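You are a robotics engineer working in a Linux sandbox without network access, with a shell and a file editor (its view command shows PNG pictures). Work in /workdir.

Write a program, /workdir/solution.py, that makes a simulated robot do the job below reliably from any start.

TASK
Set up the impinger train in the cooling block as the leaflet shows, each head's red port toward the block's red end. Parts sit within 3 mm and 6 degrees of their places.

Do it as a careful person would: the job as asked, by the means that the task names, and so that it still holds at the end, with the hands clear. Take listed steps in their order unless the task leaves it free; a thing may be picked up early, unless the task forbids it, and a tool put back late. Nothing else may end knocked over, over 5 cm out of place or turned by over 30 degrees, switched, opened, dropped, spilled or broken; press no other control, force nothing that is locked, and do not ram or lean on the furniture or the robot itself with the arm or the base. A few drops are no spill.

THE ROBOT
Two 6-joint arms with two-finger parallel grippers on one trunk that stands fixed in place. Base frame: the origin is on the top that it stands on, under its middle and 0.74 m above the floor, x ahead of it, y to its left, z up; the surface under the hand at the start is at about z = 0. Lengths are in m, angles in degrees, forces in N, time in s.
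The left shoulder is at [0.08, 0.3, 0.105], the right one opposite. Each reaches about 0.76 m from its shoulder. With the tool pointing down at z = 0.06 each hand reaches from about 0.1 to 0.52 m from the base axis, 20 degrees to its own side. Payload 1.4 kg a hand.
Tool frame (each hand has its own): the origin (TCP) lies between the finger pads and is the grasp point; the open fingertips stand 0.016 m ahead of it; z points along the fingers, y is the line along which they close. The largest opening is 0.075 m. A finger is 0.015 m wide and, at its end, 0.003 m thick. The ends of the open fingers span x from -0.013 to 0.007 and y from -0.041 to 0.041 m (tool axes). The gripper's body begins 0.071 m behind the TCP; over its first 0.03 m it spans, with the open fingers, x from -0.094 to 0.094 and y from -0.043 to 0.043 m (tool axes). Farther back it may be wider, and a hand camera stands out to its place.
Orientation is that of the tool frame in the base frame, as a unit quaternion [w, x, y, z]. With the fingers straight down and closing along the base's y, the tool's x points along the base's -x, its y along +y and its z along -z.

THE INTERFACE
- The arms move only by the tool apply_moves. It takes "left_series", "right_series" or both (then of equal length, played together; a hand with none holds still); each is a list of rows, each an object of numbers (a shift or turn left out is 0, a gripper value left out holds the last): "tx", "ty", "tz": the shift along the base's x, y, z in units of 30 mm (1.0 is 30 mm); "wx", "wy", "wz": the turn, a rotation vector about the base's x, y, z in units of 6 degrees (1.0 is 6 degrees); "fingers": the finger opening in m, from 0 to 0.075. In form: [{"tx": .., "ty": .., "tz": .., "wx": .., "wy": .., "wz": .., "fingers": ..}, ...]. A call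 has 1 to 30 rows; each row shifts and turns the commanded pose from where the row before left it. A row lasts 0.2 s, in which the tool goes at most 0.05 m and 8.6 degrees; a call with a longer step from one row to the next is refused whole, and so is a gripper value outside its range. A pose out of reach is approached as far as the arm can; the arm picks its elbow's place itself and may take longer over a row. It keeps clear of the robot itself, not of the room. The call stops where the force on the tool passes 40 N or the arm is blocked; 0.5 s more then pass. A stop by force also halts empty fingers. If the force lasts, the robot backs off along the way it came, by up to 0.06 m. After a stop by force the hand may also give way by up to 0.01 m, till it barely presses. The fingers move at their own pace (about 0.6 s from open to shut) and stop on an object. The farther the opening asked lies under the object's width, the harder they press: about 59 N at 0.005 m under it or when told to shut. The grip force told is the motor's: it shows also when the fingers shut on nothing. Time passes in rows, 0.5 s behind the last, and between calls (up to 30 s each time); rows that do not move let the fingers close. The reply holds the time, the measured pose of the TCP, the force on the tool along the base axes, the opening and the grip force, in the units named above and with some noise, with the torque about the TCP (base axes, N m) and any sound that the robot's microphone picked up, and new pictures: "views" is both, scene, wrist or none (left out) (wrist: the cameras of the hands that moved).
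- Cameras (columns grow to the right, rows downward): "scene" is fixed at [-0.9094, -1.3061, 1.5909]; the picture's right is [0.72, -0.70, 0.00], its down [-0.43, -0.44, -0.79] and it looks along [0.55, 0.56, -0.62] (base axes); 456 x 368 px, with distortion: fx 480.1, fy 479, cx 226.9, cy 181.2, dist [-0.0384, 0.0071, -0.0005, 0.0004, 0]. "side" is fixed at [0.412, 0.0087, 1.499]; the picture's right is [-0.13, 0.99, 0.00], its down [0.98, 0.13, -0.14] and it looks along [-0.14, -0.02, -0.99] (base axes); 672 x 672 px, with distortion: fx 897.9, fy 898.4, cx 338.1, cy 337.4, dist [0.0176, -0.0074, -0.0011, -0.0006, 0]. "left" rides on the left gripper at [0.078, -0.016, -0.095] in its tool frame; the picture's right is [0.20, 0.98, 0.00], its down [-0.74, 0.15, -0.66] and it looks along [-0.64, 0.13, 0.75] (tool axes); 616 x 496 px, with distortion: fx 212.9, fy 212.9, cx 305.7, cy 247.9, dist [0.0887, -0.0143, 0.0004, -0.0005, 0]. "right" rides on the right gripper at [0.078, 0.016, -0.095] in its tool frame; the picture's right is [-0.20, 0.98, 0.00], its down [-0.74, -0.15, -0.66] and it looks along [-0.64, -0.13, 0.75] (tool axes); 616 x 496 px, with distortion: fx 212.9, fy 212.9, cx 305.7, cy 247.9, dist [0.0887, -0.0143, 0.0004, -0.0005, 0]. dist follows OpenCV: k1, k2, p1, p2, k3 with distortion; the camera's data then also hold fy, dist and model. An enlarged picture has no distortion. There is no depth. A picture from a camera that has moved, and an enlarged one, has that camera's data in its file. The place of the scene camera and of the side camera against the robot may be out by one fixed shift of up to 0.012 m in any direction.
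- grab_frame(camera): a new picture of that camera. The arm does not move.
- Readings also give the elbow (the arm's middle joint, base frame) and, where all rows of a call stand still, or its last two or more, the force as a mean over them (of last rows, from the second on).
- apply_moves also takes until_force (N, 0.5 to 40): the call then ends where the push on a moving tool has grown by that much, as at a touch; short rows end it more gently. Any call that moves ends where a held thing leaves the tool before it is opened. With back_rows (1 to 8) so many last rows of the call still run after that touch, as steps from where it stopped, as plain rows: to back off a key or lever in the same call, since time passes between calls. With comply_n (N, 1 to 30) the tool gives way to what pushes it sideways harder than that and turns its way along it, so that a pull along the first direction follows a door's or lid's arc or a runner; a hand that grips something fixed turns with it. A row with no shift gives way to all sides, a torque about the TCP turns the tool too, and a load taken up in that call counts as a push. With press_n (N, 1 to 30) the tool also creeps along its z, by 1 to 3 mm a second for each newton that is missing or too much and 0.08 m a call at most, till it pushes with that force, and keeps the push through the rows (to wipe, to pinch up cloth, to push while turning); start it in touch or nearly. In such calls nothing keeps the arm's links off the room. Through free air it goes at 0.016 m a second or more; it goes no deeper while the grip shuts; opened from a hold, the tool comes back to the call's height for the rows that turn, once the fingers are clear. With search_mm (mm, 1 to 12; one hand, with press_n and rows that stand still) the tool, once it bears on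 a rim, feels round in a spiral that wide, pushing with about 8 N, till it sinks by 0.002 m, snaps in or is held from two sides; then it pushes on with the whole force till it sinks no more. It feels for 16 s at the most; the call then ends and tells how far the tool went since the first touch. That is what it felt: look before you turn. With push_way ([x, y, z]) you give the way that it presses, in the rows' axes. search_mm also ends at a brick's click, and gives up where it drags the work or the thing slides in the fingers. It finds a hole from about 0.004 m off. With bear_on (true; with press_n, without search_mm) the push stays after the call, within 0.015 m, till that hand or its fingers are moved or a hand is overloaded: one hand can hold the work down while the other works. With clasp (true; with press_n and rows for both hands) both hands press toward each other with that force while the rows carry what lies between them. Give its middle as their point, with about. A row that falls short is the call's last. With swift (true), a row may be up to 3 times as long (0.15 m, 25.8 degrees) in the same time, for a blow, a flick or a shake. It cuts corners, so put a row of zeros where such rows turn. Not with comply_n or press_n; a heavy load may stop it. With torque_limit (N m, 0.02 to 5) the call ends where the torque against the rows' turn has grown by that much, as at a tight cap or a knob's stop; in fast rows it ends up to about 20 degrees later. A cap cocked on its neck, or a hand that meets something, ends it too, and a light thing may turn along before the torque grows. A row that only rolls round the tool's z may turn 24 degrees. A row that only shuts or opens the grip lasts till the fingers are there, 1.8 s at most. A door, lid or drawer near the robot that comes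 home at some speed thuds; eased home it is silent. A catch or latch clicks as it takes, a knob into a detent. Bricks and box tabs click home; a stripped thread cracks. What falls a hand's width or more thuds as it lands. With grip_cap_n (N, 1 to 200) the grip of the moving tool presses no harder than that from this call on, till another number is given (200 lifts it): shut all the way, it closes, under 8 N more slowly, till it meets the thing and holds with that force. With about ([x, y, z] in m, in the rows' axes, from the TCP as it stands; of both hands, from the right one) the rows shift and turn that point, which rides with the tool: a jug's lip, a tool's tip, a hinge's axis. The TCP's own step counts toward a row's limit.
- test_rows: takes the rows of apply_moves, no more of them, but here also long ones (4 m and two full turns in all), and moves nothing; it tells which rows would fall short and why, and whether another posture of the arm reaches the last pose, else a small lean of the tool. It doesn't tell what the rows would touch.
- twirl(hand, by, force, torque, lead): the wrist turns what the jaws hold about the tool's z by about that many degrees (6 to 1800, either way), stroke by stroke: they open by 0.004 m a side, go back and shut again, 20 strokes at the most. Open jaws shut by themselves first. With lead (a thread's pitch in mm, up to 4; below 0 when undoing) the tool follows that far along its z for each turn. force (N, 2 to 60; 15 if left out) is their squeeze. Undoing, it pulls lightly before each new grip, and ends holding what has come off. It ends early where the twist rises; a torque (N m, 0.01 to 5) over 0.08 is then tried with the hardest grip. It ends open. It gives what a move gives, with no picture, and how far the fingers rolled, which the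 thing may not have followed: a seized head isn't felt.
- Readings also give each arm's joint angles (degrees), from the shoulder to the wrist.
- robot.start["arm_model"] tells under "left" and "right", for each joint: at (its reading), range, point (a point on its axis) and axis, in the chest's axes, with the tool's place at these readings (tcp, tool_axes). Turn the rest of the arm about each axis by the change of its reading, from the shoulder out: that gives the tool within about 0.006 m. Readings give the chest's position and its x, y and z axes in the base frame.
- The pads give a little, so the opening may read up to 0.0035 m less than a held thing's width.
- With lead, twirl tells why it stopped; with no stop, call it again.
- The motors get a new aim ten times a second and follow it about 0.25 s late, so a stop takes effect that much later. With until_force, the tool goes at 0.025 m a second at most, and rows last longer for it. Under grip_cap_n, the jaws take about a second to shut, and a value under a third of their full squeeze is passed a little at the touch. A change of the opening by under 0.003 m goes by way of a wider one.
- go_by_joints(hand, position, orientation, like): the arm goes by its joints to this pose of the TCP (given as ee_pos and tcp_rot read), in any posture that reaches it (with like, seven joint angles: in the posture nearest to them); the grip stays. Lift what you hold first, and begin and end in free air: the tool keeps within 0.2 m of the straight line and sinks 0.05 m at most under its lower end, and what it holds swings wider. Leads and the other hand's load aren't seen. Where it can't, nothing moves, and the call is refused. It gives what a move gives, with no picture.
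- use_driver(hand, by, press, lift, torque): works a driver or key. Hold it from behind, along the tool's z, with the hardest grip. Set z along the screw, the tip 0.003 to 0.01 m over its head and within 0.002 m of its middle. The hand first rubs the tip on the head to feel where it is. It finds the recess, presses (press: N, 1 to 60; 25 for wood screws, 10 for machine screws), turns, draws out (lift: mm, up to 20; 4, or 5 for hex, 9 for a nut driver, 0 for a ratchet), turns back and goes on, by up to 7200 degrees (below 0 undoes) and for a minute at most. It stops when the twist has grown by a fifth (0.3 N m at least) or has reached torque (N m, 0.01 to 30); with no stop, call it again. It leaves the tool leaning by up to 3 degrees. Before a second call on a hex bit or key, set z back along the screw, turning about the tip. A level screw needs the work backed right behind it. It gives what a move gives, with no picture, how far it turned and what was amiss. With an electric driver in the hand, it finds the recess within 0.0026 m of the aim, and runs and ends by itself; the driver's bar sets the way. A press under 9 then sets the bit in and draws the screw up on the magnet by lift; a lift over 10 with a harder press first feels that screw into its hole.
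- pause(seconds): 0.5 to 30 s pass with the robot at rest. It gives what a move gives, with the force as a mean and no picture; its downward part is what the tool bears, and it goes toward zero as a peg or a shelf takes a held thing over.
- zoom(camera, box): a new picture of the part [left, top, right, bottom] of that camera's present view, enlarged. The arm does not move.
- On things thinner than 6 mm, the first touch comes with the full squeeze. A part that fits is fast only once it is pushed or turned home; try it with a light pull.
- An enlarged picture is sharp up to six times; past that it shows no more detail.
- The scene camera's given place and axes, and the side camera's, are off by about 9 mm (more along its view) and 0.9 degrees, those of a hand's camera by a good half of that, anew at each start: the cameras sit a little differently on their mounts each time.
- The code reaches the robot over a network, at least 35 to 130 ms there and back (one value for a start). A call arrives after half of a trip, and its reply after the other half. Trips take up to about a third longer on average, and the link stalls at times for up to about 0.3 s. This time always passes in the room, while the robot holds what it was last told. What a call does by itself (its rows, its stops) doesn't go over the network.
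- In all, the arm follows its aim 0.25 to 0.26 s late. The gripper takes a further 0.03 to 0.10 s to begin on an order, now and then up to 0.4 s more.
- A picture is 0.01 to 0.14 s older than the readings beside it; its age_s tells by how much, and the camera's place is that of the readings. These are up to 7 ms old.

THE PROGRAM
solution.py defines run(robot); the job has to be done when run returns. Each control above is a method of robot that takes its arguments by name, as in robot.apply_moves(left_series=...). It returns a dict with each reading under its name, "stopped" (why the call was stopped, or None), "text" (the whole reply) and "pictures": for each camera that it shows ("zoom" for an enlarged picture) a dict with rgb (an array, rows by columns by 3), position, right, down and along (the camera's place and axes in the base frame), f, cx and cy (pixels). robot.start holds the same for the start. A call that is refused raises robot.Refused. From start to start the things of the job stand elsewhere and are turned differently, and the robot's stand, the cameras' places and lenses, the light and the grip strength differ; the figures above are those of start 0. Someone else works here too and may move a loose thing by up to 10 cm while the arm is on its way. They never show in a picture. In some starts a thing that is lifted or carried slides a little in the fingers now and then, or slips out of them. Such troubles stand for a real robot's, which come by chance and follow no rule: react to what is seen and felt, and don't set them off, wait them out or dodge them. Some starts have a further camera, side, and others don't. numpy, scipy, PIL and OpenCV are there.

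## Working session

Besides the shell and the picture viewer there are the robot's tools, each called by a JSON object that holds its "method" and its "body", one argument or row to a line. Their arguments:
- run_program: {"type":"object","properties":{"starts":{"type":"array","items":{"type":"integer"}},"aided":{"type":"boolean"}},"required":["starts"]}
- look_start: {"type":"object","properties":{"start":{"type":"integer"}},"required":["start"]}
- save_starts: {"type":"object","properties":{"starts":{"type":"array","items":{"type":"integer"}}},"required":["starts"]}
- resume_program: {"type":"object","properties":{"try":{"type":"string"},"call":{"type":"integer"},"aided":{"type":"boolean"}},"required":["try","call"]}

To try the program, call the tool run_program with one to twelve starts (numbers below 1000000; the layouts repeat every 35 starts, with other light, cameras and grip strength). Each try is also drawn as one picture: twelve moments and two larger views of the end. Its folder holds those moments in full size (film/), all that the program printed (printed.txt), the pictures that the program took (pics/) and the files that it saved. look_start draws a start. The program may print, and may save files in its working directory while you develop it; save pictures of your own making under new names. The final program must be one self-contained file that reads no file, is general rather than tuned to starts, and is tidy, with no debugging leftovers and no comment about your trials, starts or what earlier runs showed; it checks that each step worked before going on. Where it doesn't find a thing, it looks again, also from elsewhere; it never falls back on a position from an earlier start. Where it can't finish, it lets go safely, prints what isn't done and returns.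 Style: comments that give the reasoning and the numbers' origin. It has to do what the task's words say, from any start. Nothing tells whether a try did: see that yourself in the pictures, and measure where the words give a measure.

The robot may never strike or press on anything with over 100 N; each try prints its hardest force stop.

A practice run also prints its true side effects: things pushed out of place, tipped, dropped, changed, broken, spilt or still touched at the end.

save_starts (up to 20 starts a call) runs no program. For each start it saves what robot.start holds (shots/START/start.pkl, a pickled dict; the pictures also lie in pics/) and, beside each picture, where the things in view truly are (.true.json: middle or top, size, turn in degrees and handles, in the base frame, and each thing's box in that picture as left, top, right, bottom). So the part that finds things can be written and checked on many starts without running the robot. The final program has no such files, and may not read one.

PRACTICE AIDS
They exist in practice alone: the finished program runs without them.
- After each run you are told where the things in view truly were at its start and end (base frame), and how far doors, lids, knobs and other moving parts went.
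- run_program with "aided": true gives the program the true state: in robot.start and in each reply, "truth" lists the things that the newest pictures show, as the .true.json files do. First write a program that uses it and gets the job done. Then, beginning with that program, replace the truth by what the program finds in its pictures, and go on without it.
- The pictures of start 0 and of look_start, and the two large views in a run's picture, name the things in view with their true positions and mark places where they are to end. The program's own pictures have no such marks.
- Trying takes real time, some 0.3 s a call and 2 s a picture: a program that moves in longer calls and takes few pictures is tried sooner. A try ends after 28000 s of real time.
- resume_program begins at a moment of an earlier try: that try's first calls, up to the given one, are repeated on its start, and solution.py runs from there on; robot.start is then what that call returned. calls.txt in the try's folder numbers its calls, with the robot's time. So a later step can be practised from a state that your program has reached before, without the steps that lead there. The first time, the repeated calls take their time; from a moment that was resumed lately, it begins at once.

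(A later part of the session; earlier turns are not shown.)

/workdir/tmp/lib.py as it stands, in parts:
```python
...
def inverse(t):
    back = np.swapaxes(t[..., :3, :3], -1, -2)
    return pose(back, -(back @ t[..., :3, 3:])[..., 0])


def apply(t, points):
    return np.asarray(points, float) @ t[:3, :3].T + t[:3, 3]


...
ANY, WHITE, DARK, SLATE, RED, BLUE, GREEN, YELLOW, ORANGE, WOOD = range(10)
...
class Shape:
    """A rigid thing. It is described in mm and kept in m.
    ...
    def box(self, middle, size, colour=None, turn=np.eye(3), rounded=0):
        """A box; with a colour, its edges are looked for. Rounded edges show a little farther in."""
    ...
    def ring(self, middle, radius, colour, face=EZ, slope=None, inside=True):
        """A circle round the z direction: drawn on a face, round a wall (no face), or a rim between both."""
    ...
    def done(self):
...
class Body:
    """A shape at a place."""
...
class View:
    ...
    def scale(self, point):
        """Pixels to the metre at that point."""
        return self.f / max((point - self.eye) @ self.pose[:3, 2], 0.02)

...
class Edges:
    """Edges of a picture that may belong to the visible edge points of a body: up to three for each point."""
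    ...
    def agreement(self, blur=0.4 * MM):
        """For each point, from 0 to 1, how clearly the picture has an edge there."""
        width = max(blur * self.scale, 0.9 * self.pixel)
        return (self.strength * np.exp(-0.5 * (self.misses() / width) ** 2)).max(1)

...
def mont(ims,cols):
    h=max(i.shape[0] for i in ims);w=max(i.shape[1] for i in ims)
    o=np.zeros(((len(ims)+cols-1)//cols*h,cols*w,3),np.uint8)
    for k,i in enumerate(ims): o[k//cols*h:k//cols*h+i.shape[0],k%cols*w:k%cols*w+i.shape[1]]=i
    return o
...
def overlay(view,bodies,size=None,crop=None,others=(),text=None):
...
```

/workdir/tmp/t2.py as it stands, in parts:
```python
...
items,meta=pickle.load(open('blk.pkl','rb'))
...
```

View /workdir/tmp/a.png

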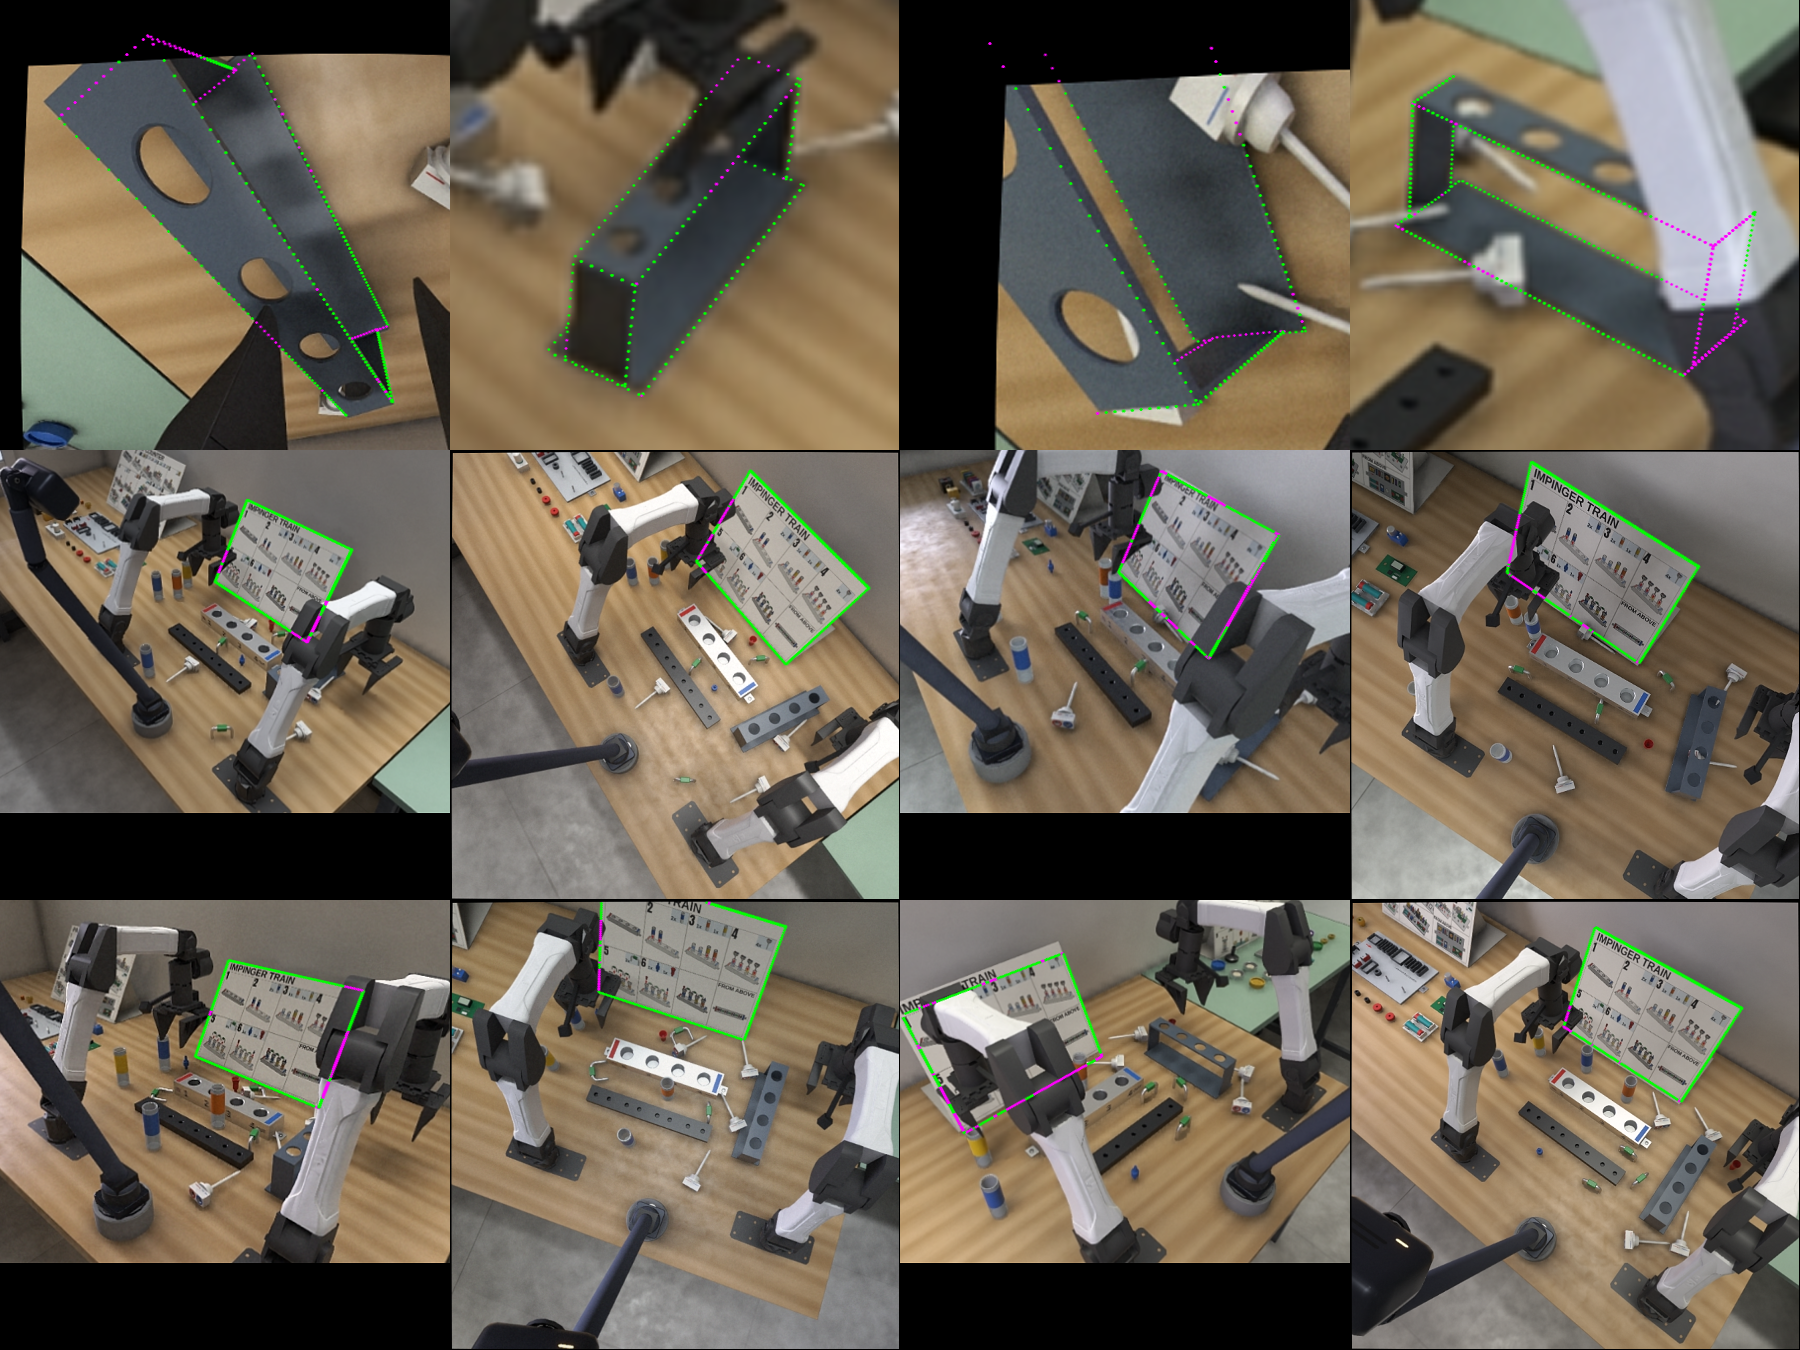

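```bash
cd /workdir/tmp; cat > t14.py <<'E'
from dims import *
o=''
for s in range(40):
    st=pickle.load(open(f'../shots/{s}/start.pkl','rb')); p=st['pictures']
    o+=f"{s}:{p['scene']['position']}{p['side']['position']}  "+('\n' if s%3==2 else '')
print(o)
ims=[]
for s in (9,25,36,4,26,2):
    st=pickle.load(open(f'../shots/{s}/start.pkl','rb')); p=st['pictures']
    ims+=[p['scene']['rgb'][:,:,::-1],cv2.resize(p['side']['rgb'][:,:,::-1],(456,456),interpolation=cv2.INTER_AREA)]
cv2.imwrite('a.png',mont(ims,4))
E
python3 t14.py
```

```text
0:[-0.91 -1.31  1.59][0.41 0.01 1.5 ]  1:[-0.18  0.34  0.92][-0.11 -0.14  1.46]  2:[-0.23  0.53  0.75][ 0.27 -0.43  1.06]  
3:[-0.14  0.48  0.79][-0.1  -0.28  1.39]  4:[-0.25 -0.6   1.06][-0.16 -0.01  1.37]  5:[-0.4   0.6   1.09][0.14 0.01 1.14]  
6:[-0.22  0.37  0.79][ 0.05 -0.2   1.07]  7:[-0.68  0.98  1.04][-0.07 -0.2   1.44]  8:[-0.34  0.79  1.57][-0.15 -0.07  1.06]  
9:[ 0.62 -0.85  0.78][0.02 0.48 0.78]  10:[-0.31  0.31  0.81][-0.26 -0.07  1.37]  11:[-0.22  0.39  0.87][ 0.01 -0.19  1.1 ]  
12:[-0.67  0.74  1.37][ 0.12 -0.11  1.12]  13:[-0.14  0.84  1.02][-0.01  0.13  1.13]  14:[-0.09  0.42  0.85][-0.23 -0.08  1.35]  
15:[-0.97 -1.58  1.29][ 0.1  -0.12  1.1 ]  16:[-0.18  0.37  0.8 ][ 0.06 -0.38  1.01]  17:[-0.36 -0.69  0.98][ 0.06 -0.18  1.02]  
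18:[ 0.57 -0.68  0.89][-0.27 -0.27  1.38]  19:[-0.54  0.94  1.29][-0.24 -0.23  1.42]  20:[-0.63  0.78  1.3 ][0.04 0.15 1.04]  
21:[-0.26 -0.65  1.05][0.07 0.06 1.02]  22:[-0.26  0.54  0.65][ 0.3  -0.31  1.12]  23:[-0.17 -0.52  0.82][-0.22 -0.04  1.31]  
24:[-0.08 -0.51  0.68][ 0.1  -0.04  1.03]  25:[0.07 0.82 1.06][-0.34 -1.04  1.34]  26:[-0.04  0.36  0.98][0.29 0.02 1.52]  
27:[-0.31 -0.48  0.6 ][ 0.05 -0.05  1.01]  28:[ 0.05 -0.54  0.93][0.02 0.12 1.07]  29:[-0.17  0.52  0.78][-0.02 -0.15  0.99]  
30:[-0.29  0.39  0.79][-0.1   0.18  1.41]  31:[-0.27 -0.65  0.69][-0.11 -0.24  1.39]  32:[-0.06  0.45  0.95][ 0.13 -0.1   1.22]  
33:[-0.44 -1.01  0.95][-0.07 -0.03  1.14]  34:[-0.33  0.87  1.35][ 0.06 -0.28  1.08]  35:[-0.16 -0.55  0.9 ][-0.05  0.2   1.08]  
36:[0.54 0.42 0.86][-0.43 -0.84  0.46]  37:[-0.31  0.36  0.84][ 0.56 -0.42  1.38]  38:[-0.34  0.66  1.02][0.31 0.1  1.11]  
39:[-0.16 -0.31  0.84][-0.22  0.1   1.36]  
```

View /workdir/tmp/a.png

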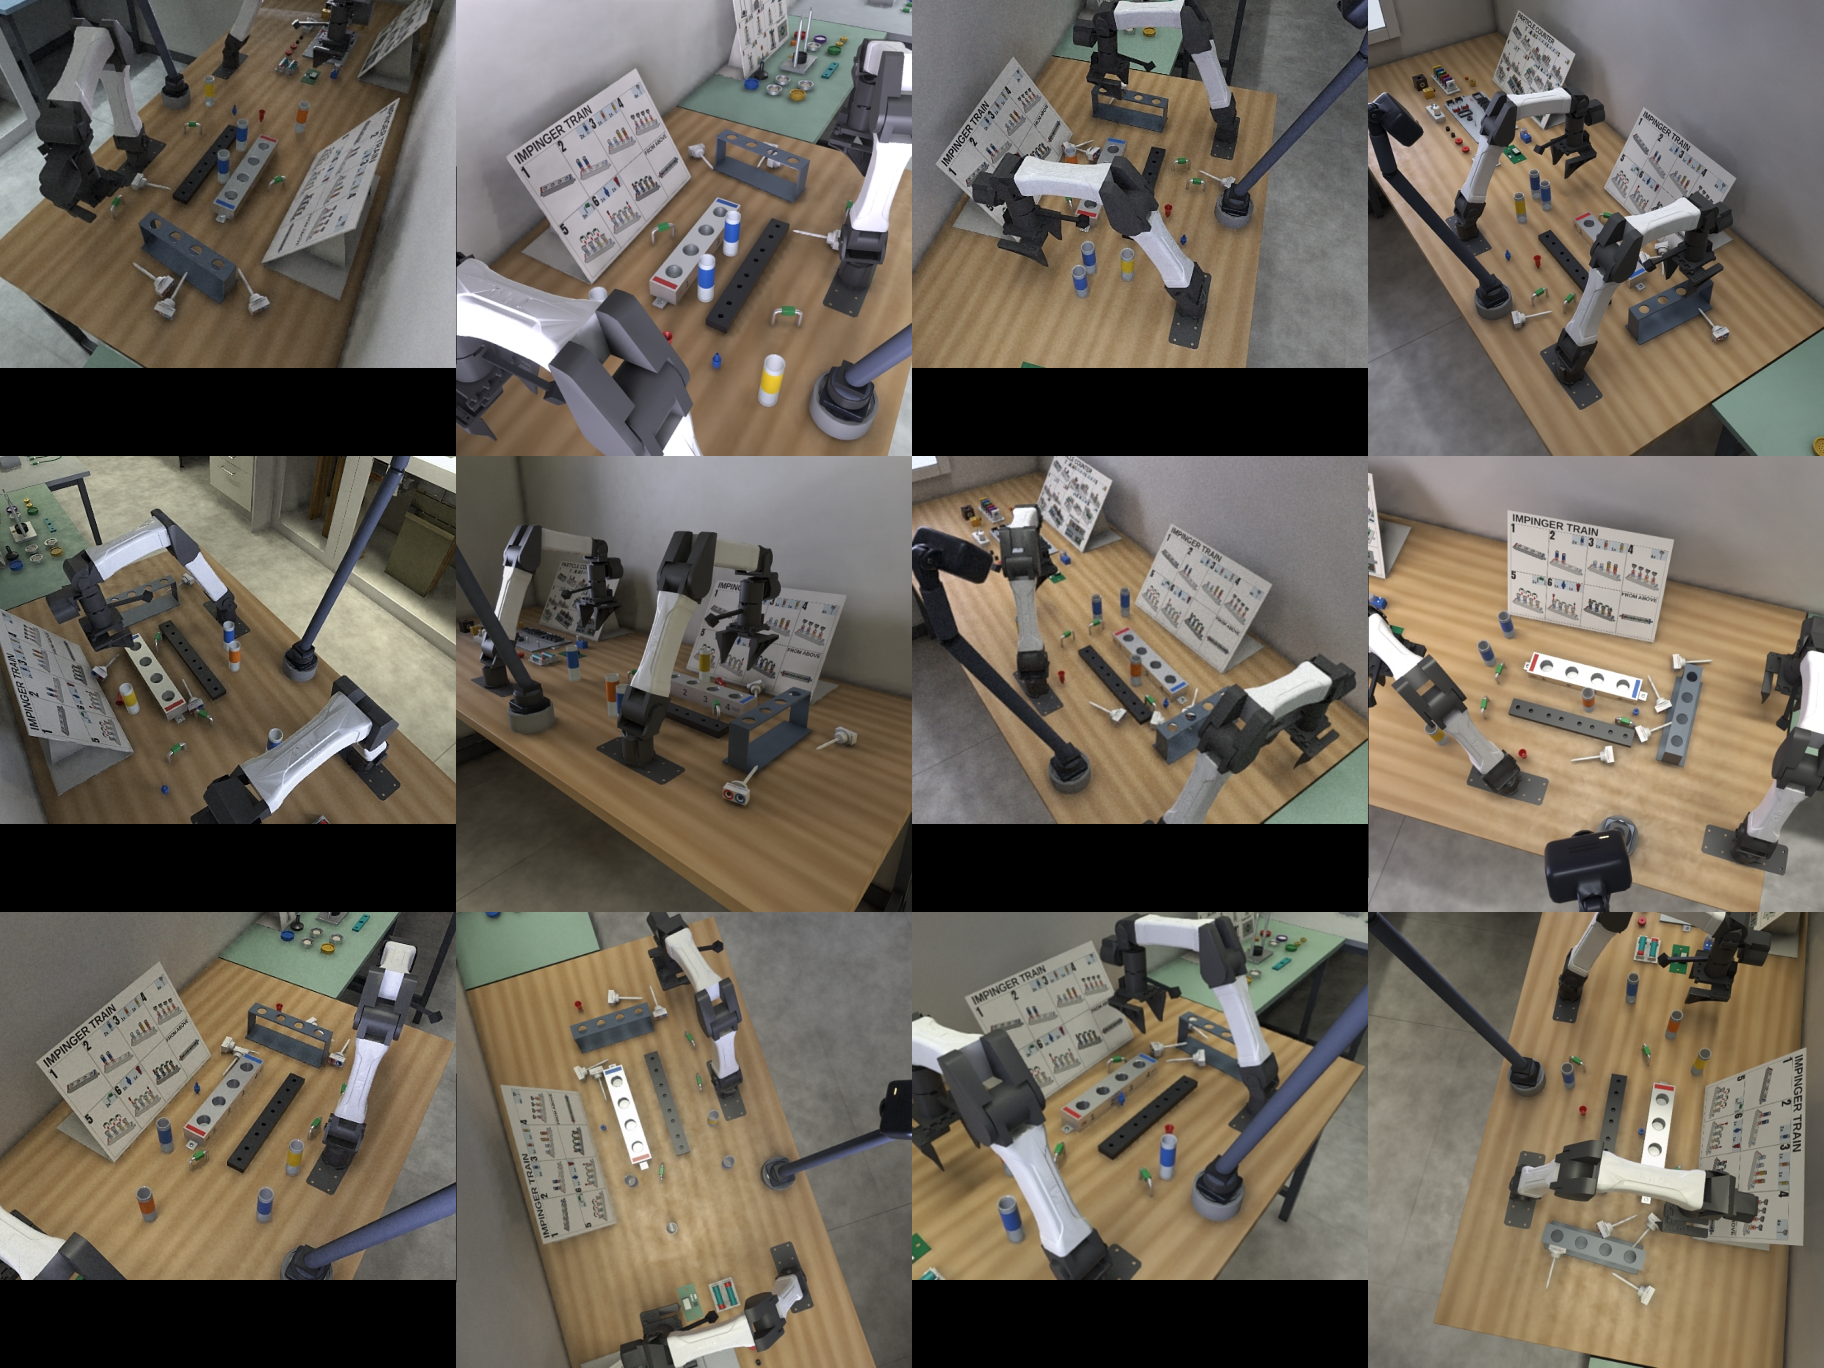

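```bash
cd /workdir/tmp; cat > t15.py <<'E'
from dims import *
B=pickle.load(open('blk.pkl','rb'))
print(type(B),len(B)); x=B[0] if isinstance(B,list) else list(B.items())[0]; print([type(y) for y in x])
E
python3 t15.py; cat t3.py t5.py
```

```text
<class 'tuple'> 2
exec(open('t2.py').read().split('for s in (6')[0])
for s in (6,27,35):
  for side in ('left','right'):
    I=[i for i,m in enumerate(meta) if m[0]==s and m[2]==side and items[i][2]>.6]
    ch=Chain(side,d); Q=[ch.solve(meta[i][3]@inverse(CAM[side]))[0] for i in I]; G=np.array([grav(ch,q) for q in Q])
    prev=[ch.solve(meta[i-1][3]@inverse(CAM[side]))[0] for i in I]; Dn=np.sign(np.array(Q)-prev)
    def res(x,use,pr=False):
        o=[]
        for i,q,g,dn in zip(I,Q,G,Dn):
            dq=x[:6]+use[0]*x[18:24]*g+use[1]*x[24:30]*np.tanh(g/.05)*[0,1,0,0,1,1]+use[2]*x[30:36]*dn+use[3]*x[36:42]*(q-np.mean(Q,0))
            C=ch.tool(q+dq)@nudged(CAM[side],x[6:12]); C=shifted(C,x[12:15])
            e=gap(C@inverse(CAM[side]),items[i][1].pose@inverse(CAM[side])); o.append(np.r_[e[:3]*1000,e[3:]/DEG*4])
        o=np.array(o)
        if pr: return o/[1,1,1,4,4,4]
        return np.r_[o.ravel(),x/np.r_[[3*DEG]*6,[.004]*3,[.5*DEG]*3,[.03]*3,[1*DEG]*27]]
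    r0=res(np.zeros(42),(0,0,0,0),True); print(s,side,len(I),'raw mean',r0.mean(0),'sd',r0.std(0))
    for use in ((1,1,1,1),(1,0,0,0),(0,0,0,0)):
        x=least_squares(res,np.zeros(42),args=(use,),x_scale=.01).x
        print('  ',use,'rms',np.sqrt((res(x,use,True)**2).mean(0)))
        if use[3]: print('      k',x[18:24]/DEG,'play',x[24:30]/DEG,'dir',x[30:36]/DEG,'gain',x[36:]/DEG)
    print('      off',x[:6]/DEG,'cam',x[6:9]*1000,x[9:12]/DEG,'shift',x[12:15]*1000)
exec(open('t2.py').read().split('for s in (6')[0])
CAL={};SIDE={}
for s in (6,27,35):
  SIDE[s]=shifted([items[i][1].pose for i,m in enumerate(meta) if m[0]==s and m[2]=='side'][0],[0,-.02*(s==6),0])
  for side in ('left','right'):
    I=[i for i,m in enumerate(meta) if m[0]==s and m[2]==side and items[i][2]>.6]
    ch=Chain(side,d); Q=[ch.solve(meta[i][3]@inverse(CAM[side]))[0] for i in I]
    def res(x):
        o=[]
        for i,q in zip(I,Q):
            C=shifted(ch.tool(q+x[:6])@nudged(CAM[side],x[6:12]),x[12:15])
            e=gap(C@inverse(CAM[side]),shifted(items[i][1].pose,[0,-.02*(s==6),0])@inverse(CAM[side])); o.append(np.r_[e[:3]*1000,e[3:]/DEG*4])
        return np.r_[np.ravel(o),.6*x/np.r_[[.6*DEG]*3,[3*DEG]*3,[.004]*3,[.5*DEG]*3,[.03]*3]]
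    CAL[s,side]=x=least_squares(res,np.zeros(15),x_scale=.01).x
    q0=ch.solve(pose(Chain.DOWN,[.397,np.sign(ch.foot[1])*.297,.117]))[0]
    print(s,side,'home err',(ch.tool(q0+x[:6])[:3,3]+x[12:]-ch.tool(q0)[:3,3])*1000)
pickle.dump((CAL,SIDE),open('cal.pkl','wb'))
def carve(link,lo,hi,res):
    ax=[np.arange(a,b,res) for a,b in zip(lo,hi)]; P=np.stack(np.meshgrid(*ax,indexing='ij'),-1).astype('f4'); sh=P.shape[:3]; P=P.reshape(-1,3); n=np.zeros(len(P))
    for s in (6,27,35):
        for l in pickle.load(open(f'../runs/006_start{s}/log.pkl','rb')):
            if l['tag']!='hand': continue
            side,r=list(l['read'].items())[0]; ch=Chain(side,d); x=CAL[s,side]
            T=shifted(ch.links(ch.solve(rpose(r,side))[0]+x[:6])[link],x[12:]); v=mkview(l['pic']); v.pose=SIDE[s]
            im=v.level(0).astype('f4'); free=((im[...,0]>im[...,2]*1.35)&(im[...,0]>85))
            act=np.flatnonzero(n<2); uv=v.project(apply(T,P[act])); ok=v.holds(uv); u=np.round(uv[ok]).astype(int); n[act[ok]]+=free[u[:,1],u[:,0]]
    return ax,(n<2).reshape(sh)
def plot(a,b,M,k,la,lb):
    im=cv2.resize(M.astype('u1').T,None,fx=k,fy=k,interpolation=cv2.INTER_NEAREST); im=cv2.cvtColor(im,cv2.COLOR_GRAY2BGR); res=a[1]-a[0]
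    for t in range(-300,300,20):
        p=int(((t/1000-a[0])/res+.5)*k); cv2.line(im,(p,0),(p,2000),(0,130,0)); cv2.putText(im,str(t),(p+1,10),0,.35,(0,255,255))
        p=int(((t/1000-b[0])/res+.5)*k); cv2.line(im,(0,p),(2000,p),(0,130,0)); cv2.putText(im,str(t),(0,p-1),0,.35,(0,255,255))
    cv2.putText(im,la+' right, '+lb+' down',(40,30),0,.5,(0,0,255)); return im
ax,V=carve(6,[-.12,-.1,-.2],[.12,.1,.03],.0015)
sh=lambda M: np.where(M>0,np.clip(90+M*4,0,255),0)
ims=[plot(ax[0],ax[2],sh(V[:,ax[1]>.03].sum(1)),4,'x (y>30)','z'),plot(ax[0],ax[2],sh(V[:,abs(ax[1])<.03].sum(1)),4,'x (|y|<30)','z'),plot(ax[1],ax[2],sh(V.sum(0)),4,'y','z')]
for z in (-.03,-.06,-.085): ims.append(plot(ax[0],ax[1],V[:,:,np.searchsorted(ax[2],z)]*200,4,'z=%g x'%z,'y'))
cv2.imwrite('a.png',mont(ims,3)); pickle.dump((ax,V),open('hand.pkl','wb'))Traceback (most recent call last):
  File "/workdir/tmp/t15.py", line 3, in <module>
    print(type(B),len(B)); x=B[0] if isinstance(B,list) else list(B.items())[0]; print([type(y) for y in x])
                                                                  ^^^^^^^
AttributeError: 'tuple' object has no attribute 'items'
```

```bash
cd /workdir/tmp; cat > t15.py <<'E'
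from dims import *
items,meta=pickle.load(open('blk.pkl','rb'))
sc={}
for z in np.arange(2,22,1.):
    a=[]
    for b,v,s in items:
        if s<.65: continue
        sh=Shape(2).box([0,0,0],[.01]*3)
        for k in (-105,-35,35,105): sh.ring([k,0,z],16.5,ANY)
        bb=Body('x',sh.done(),b.pose); e=Edges(bb,v,[],.001)
        eye=apply(inverse(b.pose),v.eye); P=e.points; X=P+(eye-P)*((.04-P[:,2])/(eye[2]-P[:,2]))[:,None]
        ok=np.hypot(X[:,0]-(np.round((P[:,0]-.035)/.07)*.07+.035),X[:,1])<.015
        a+=list(e.agreement()[ok])
    sc[z]=round(float(np.mean(a)),2)
print(sc)
b,v,s=max(items,key=lambda i:i[2]*i[1].scale(i[0].middle))
sh=Shape(2).box([161,0,2],[22,24,4],ANY).box([-161,0,2],[22,24,4],ANY).done()
it=sorted(items,key=lambda i:-i[2]*i[1].scale(i[0].middle))
cv2.imwrite('a.png',mont([overlay(v,[Body('x',sh,b.pose)],900,others=[b]) for b,v,s in it[:4]],2))
E
python3 t15.py
```

```text
{np.float64(2.0): 0.15, np.float64(3.0): 0.23, np.float64(4.0): 0.45, np.float64(5.0): 0.76, np.float64(6.0): 0.93, np.float64(7.0): 0.65, np.float64(8.0): 0.34, np.float64(9.0): 0.2, np.float64(10.0): 0.16, np.float64(11.0): 0.15, np.float64(12.0): 0.12, np.float64(13.0): 0.1, np.float64(14.0): 0.08, np.float64(15.0): 0.07, np.float64(16.0): 0.06, np.float64(17.0): 0.06, np.float64(18.0): 0.06, np.float64(19.0): 0.06, np.float64(20.0): 0.06, np.float64(21.0): 0.06}
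```

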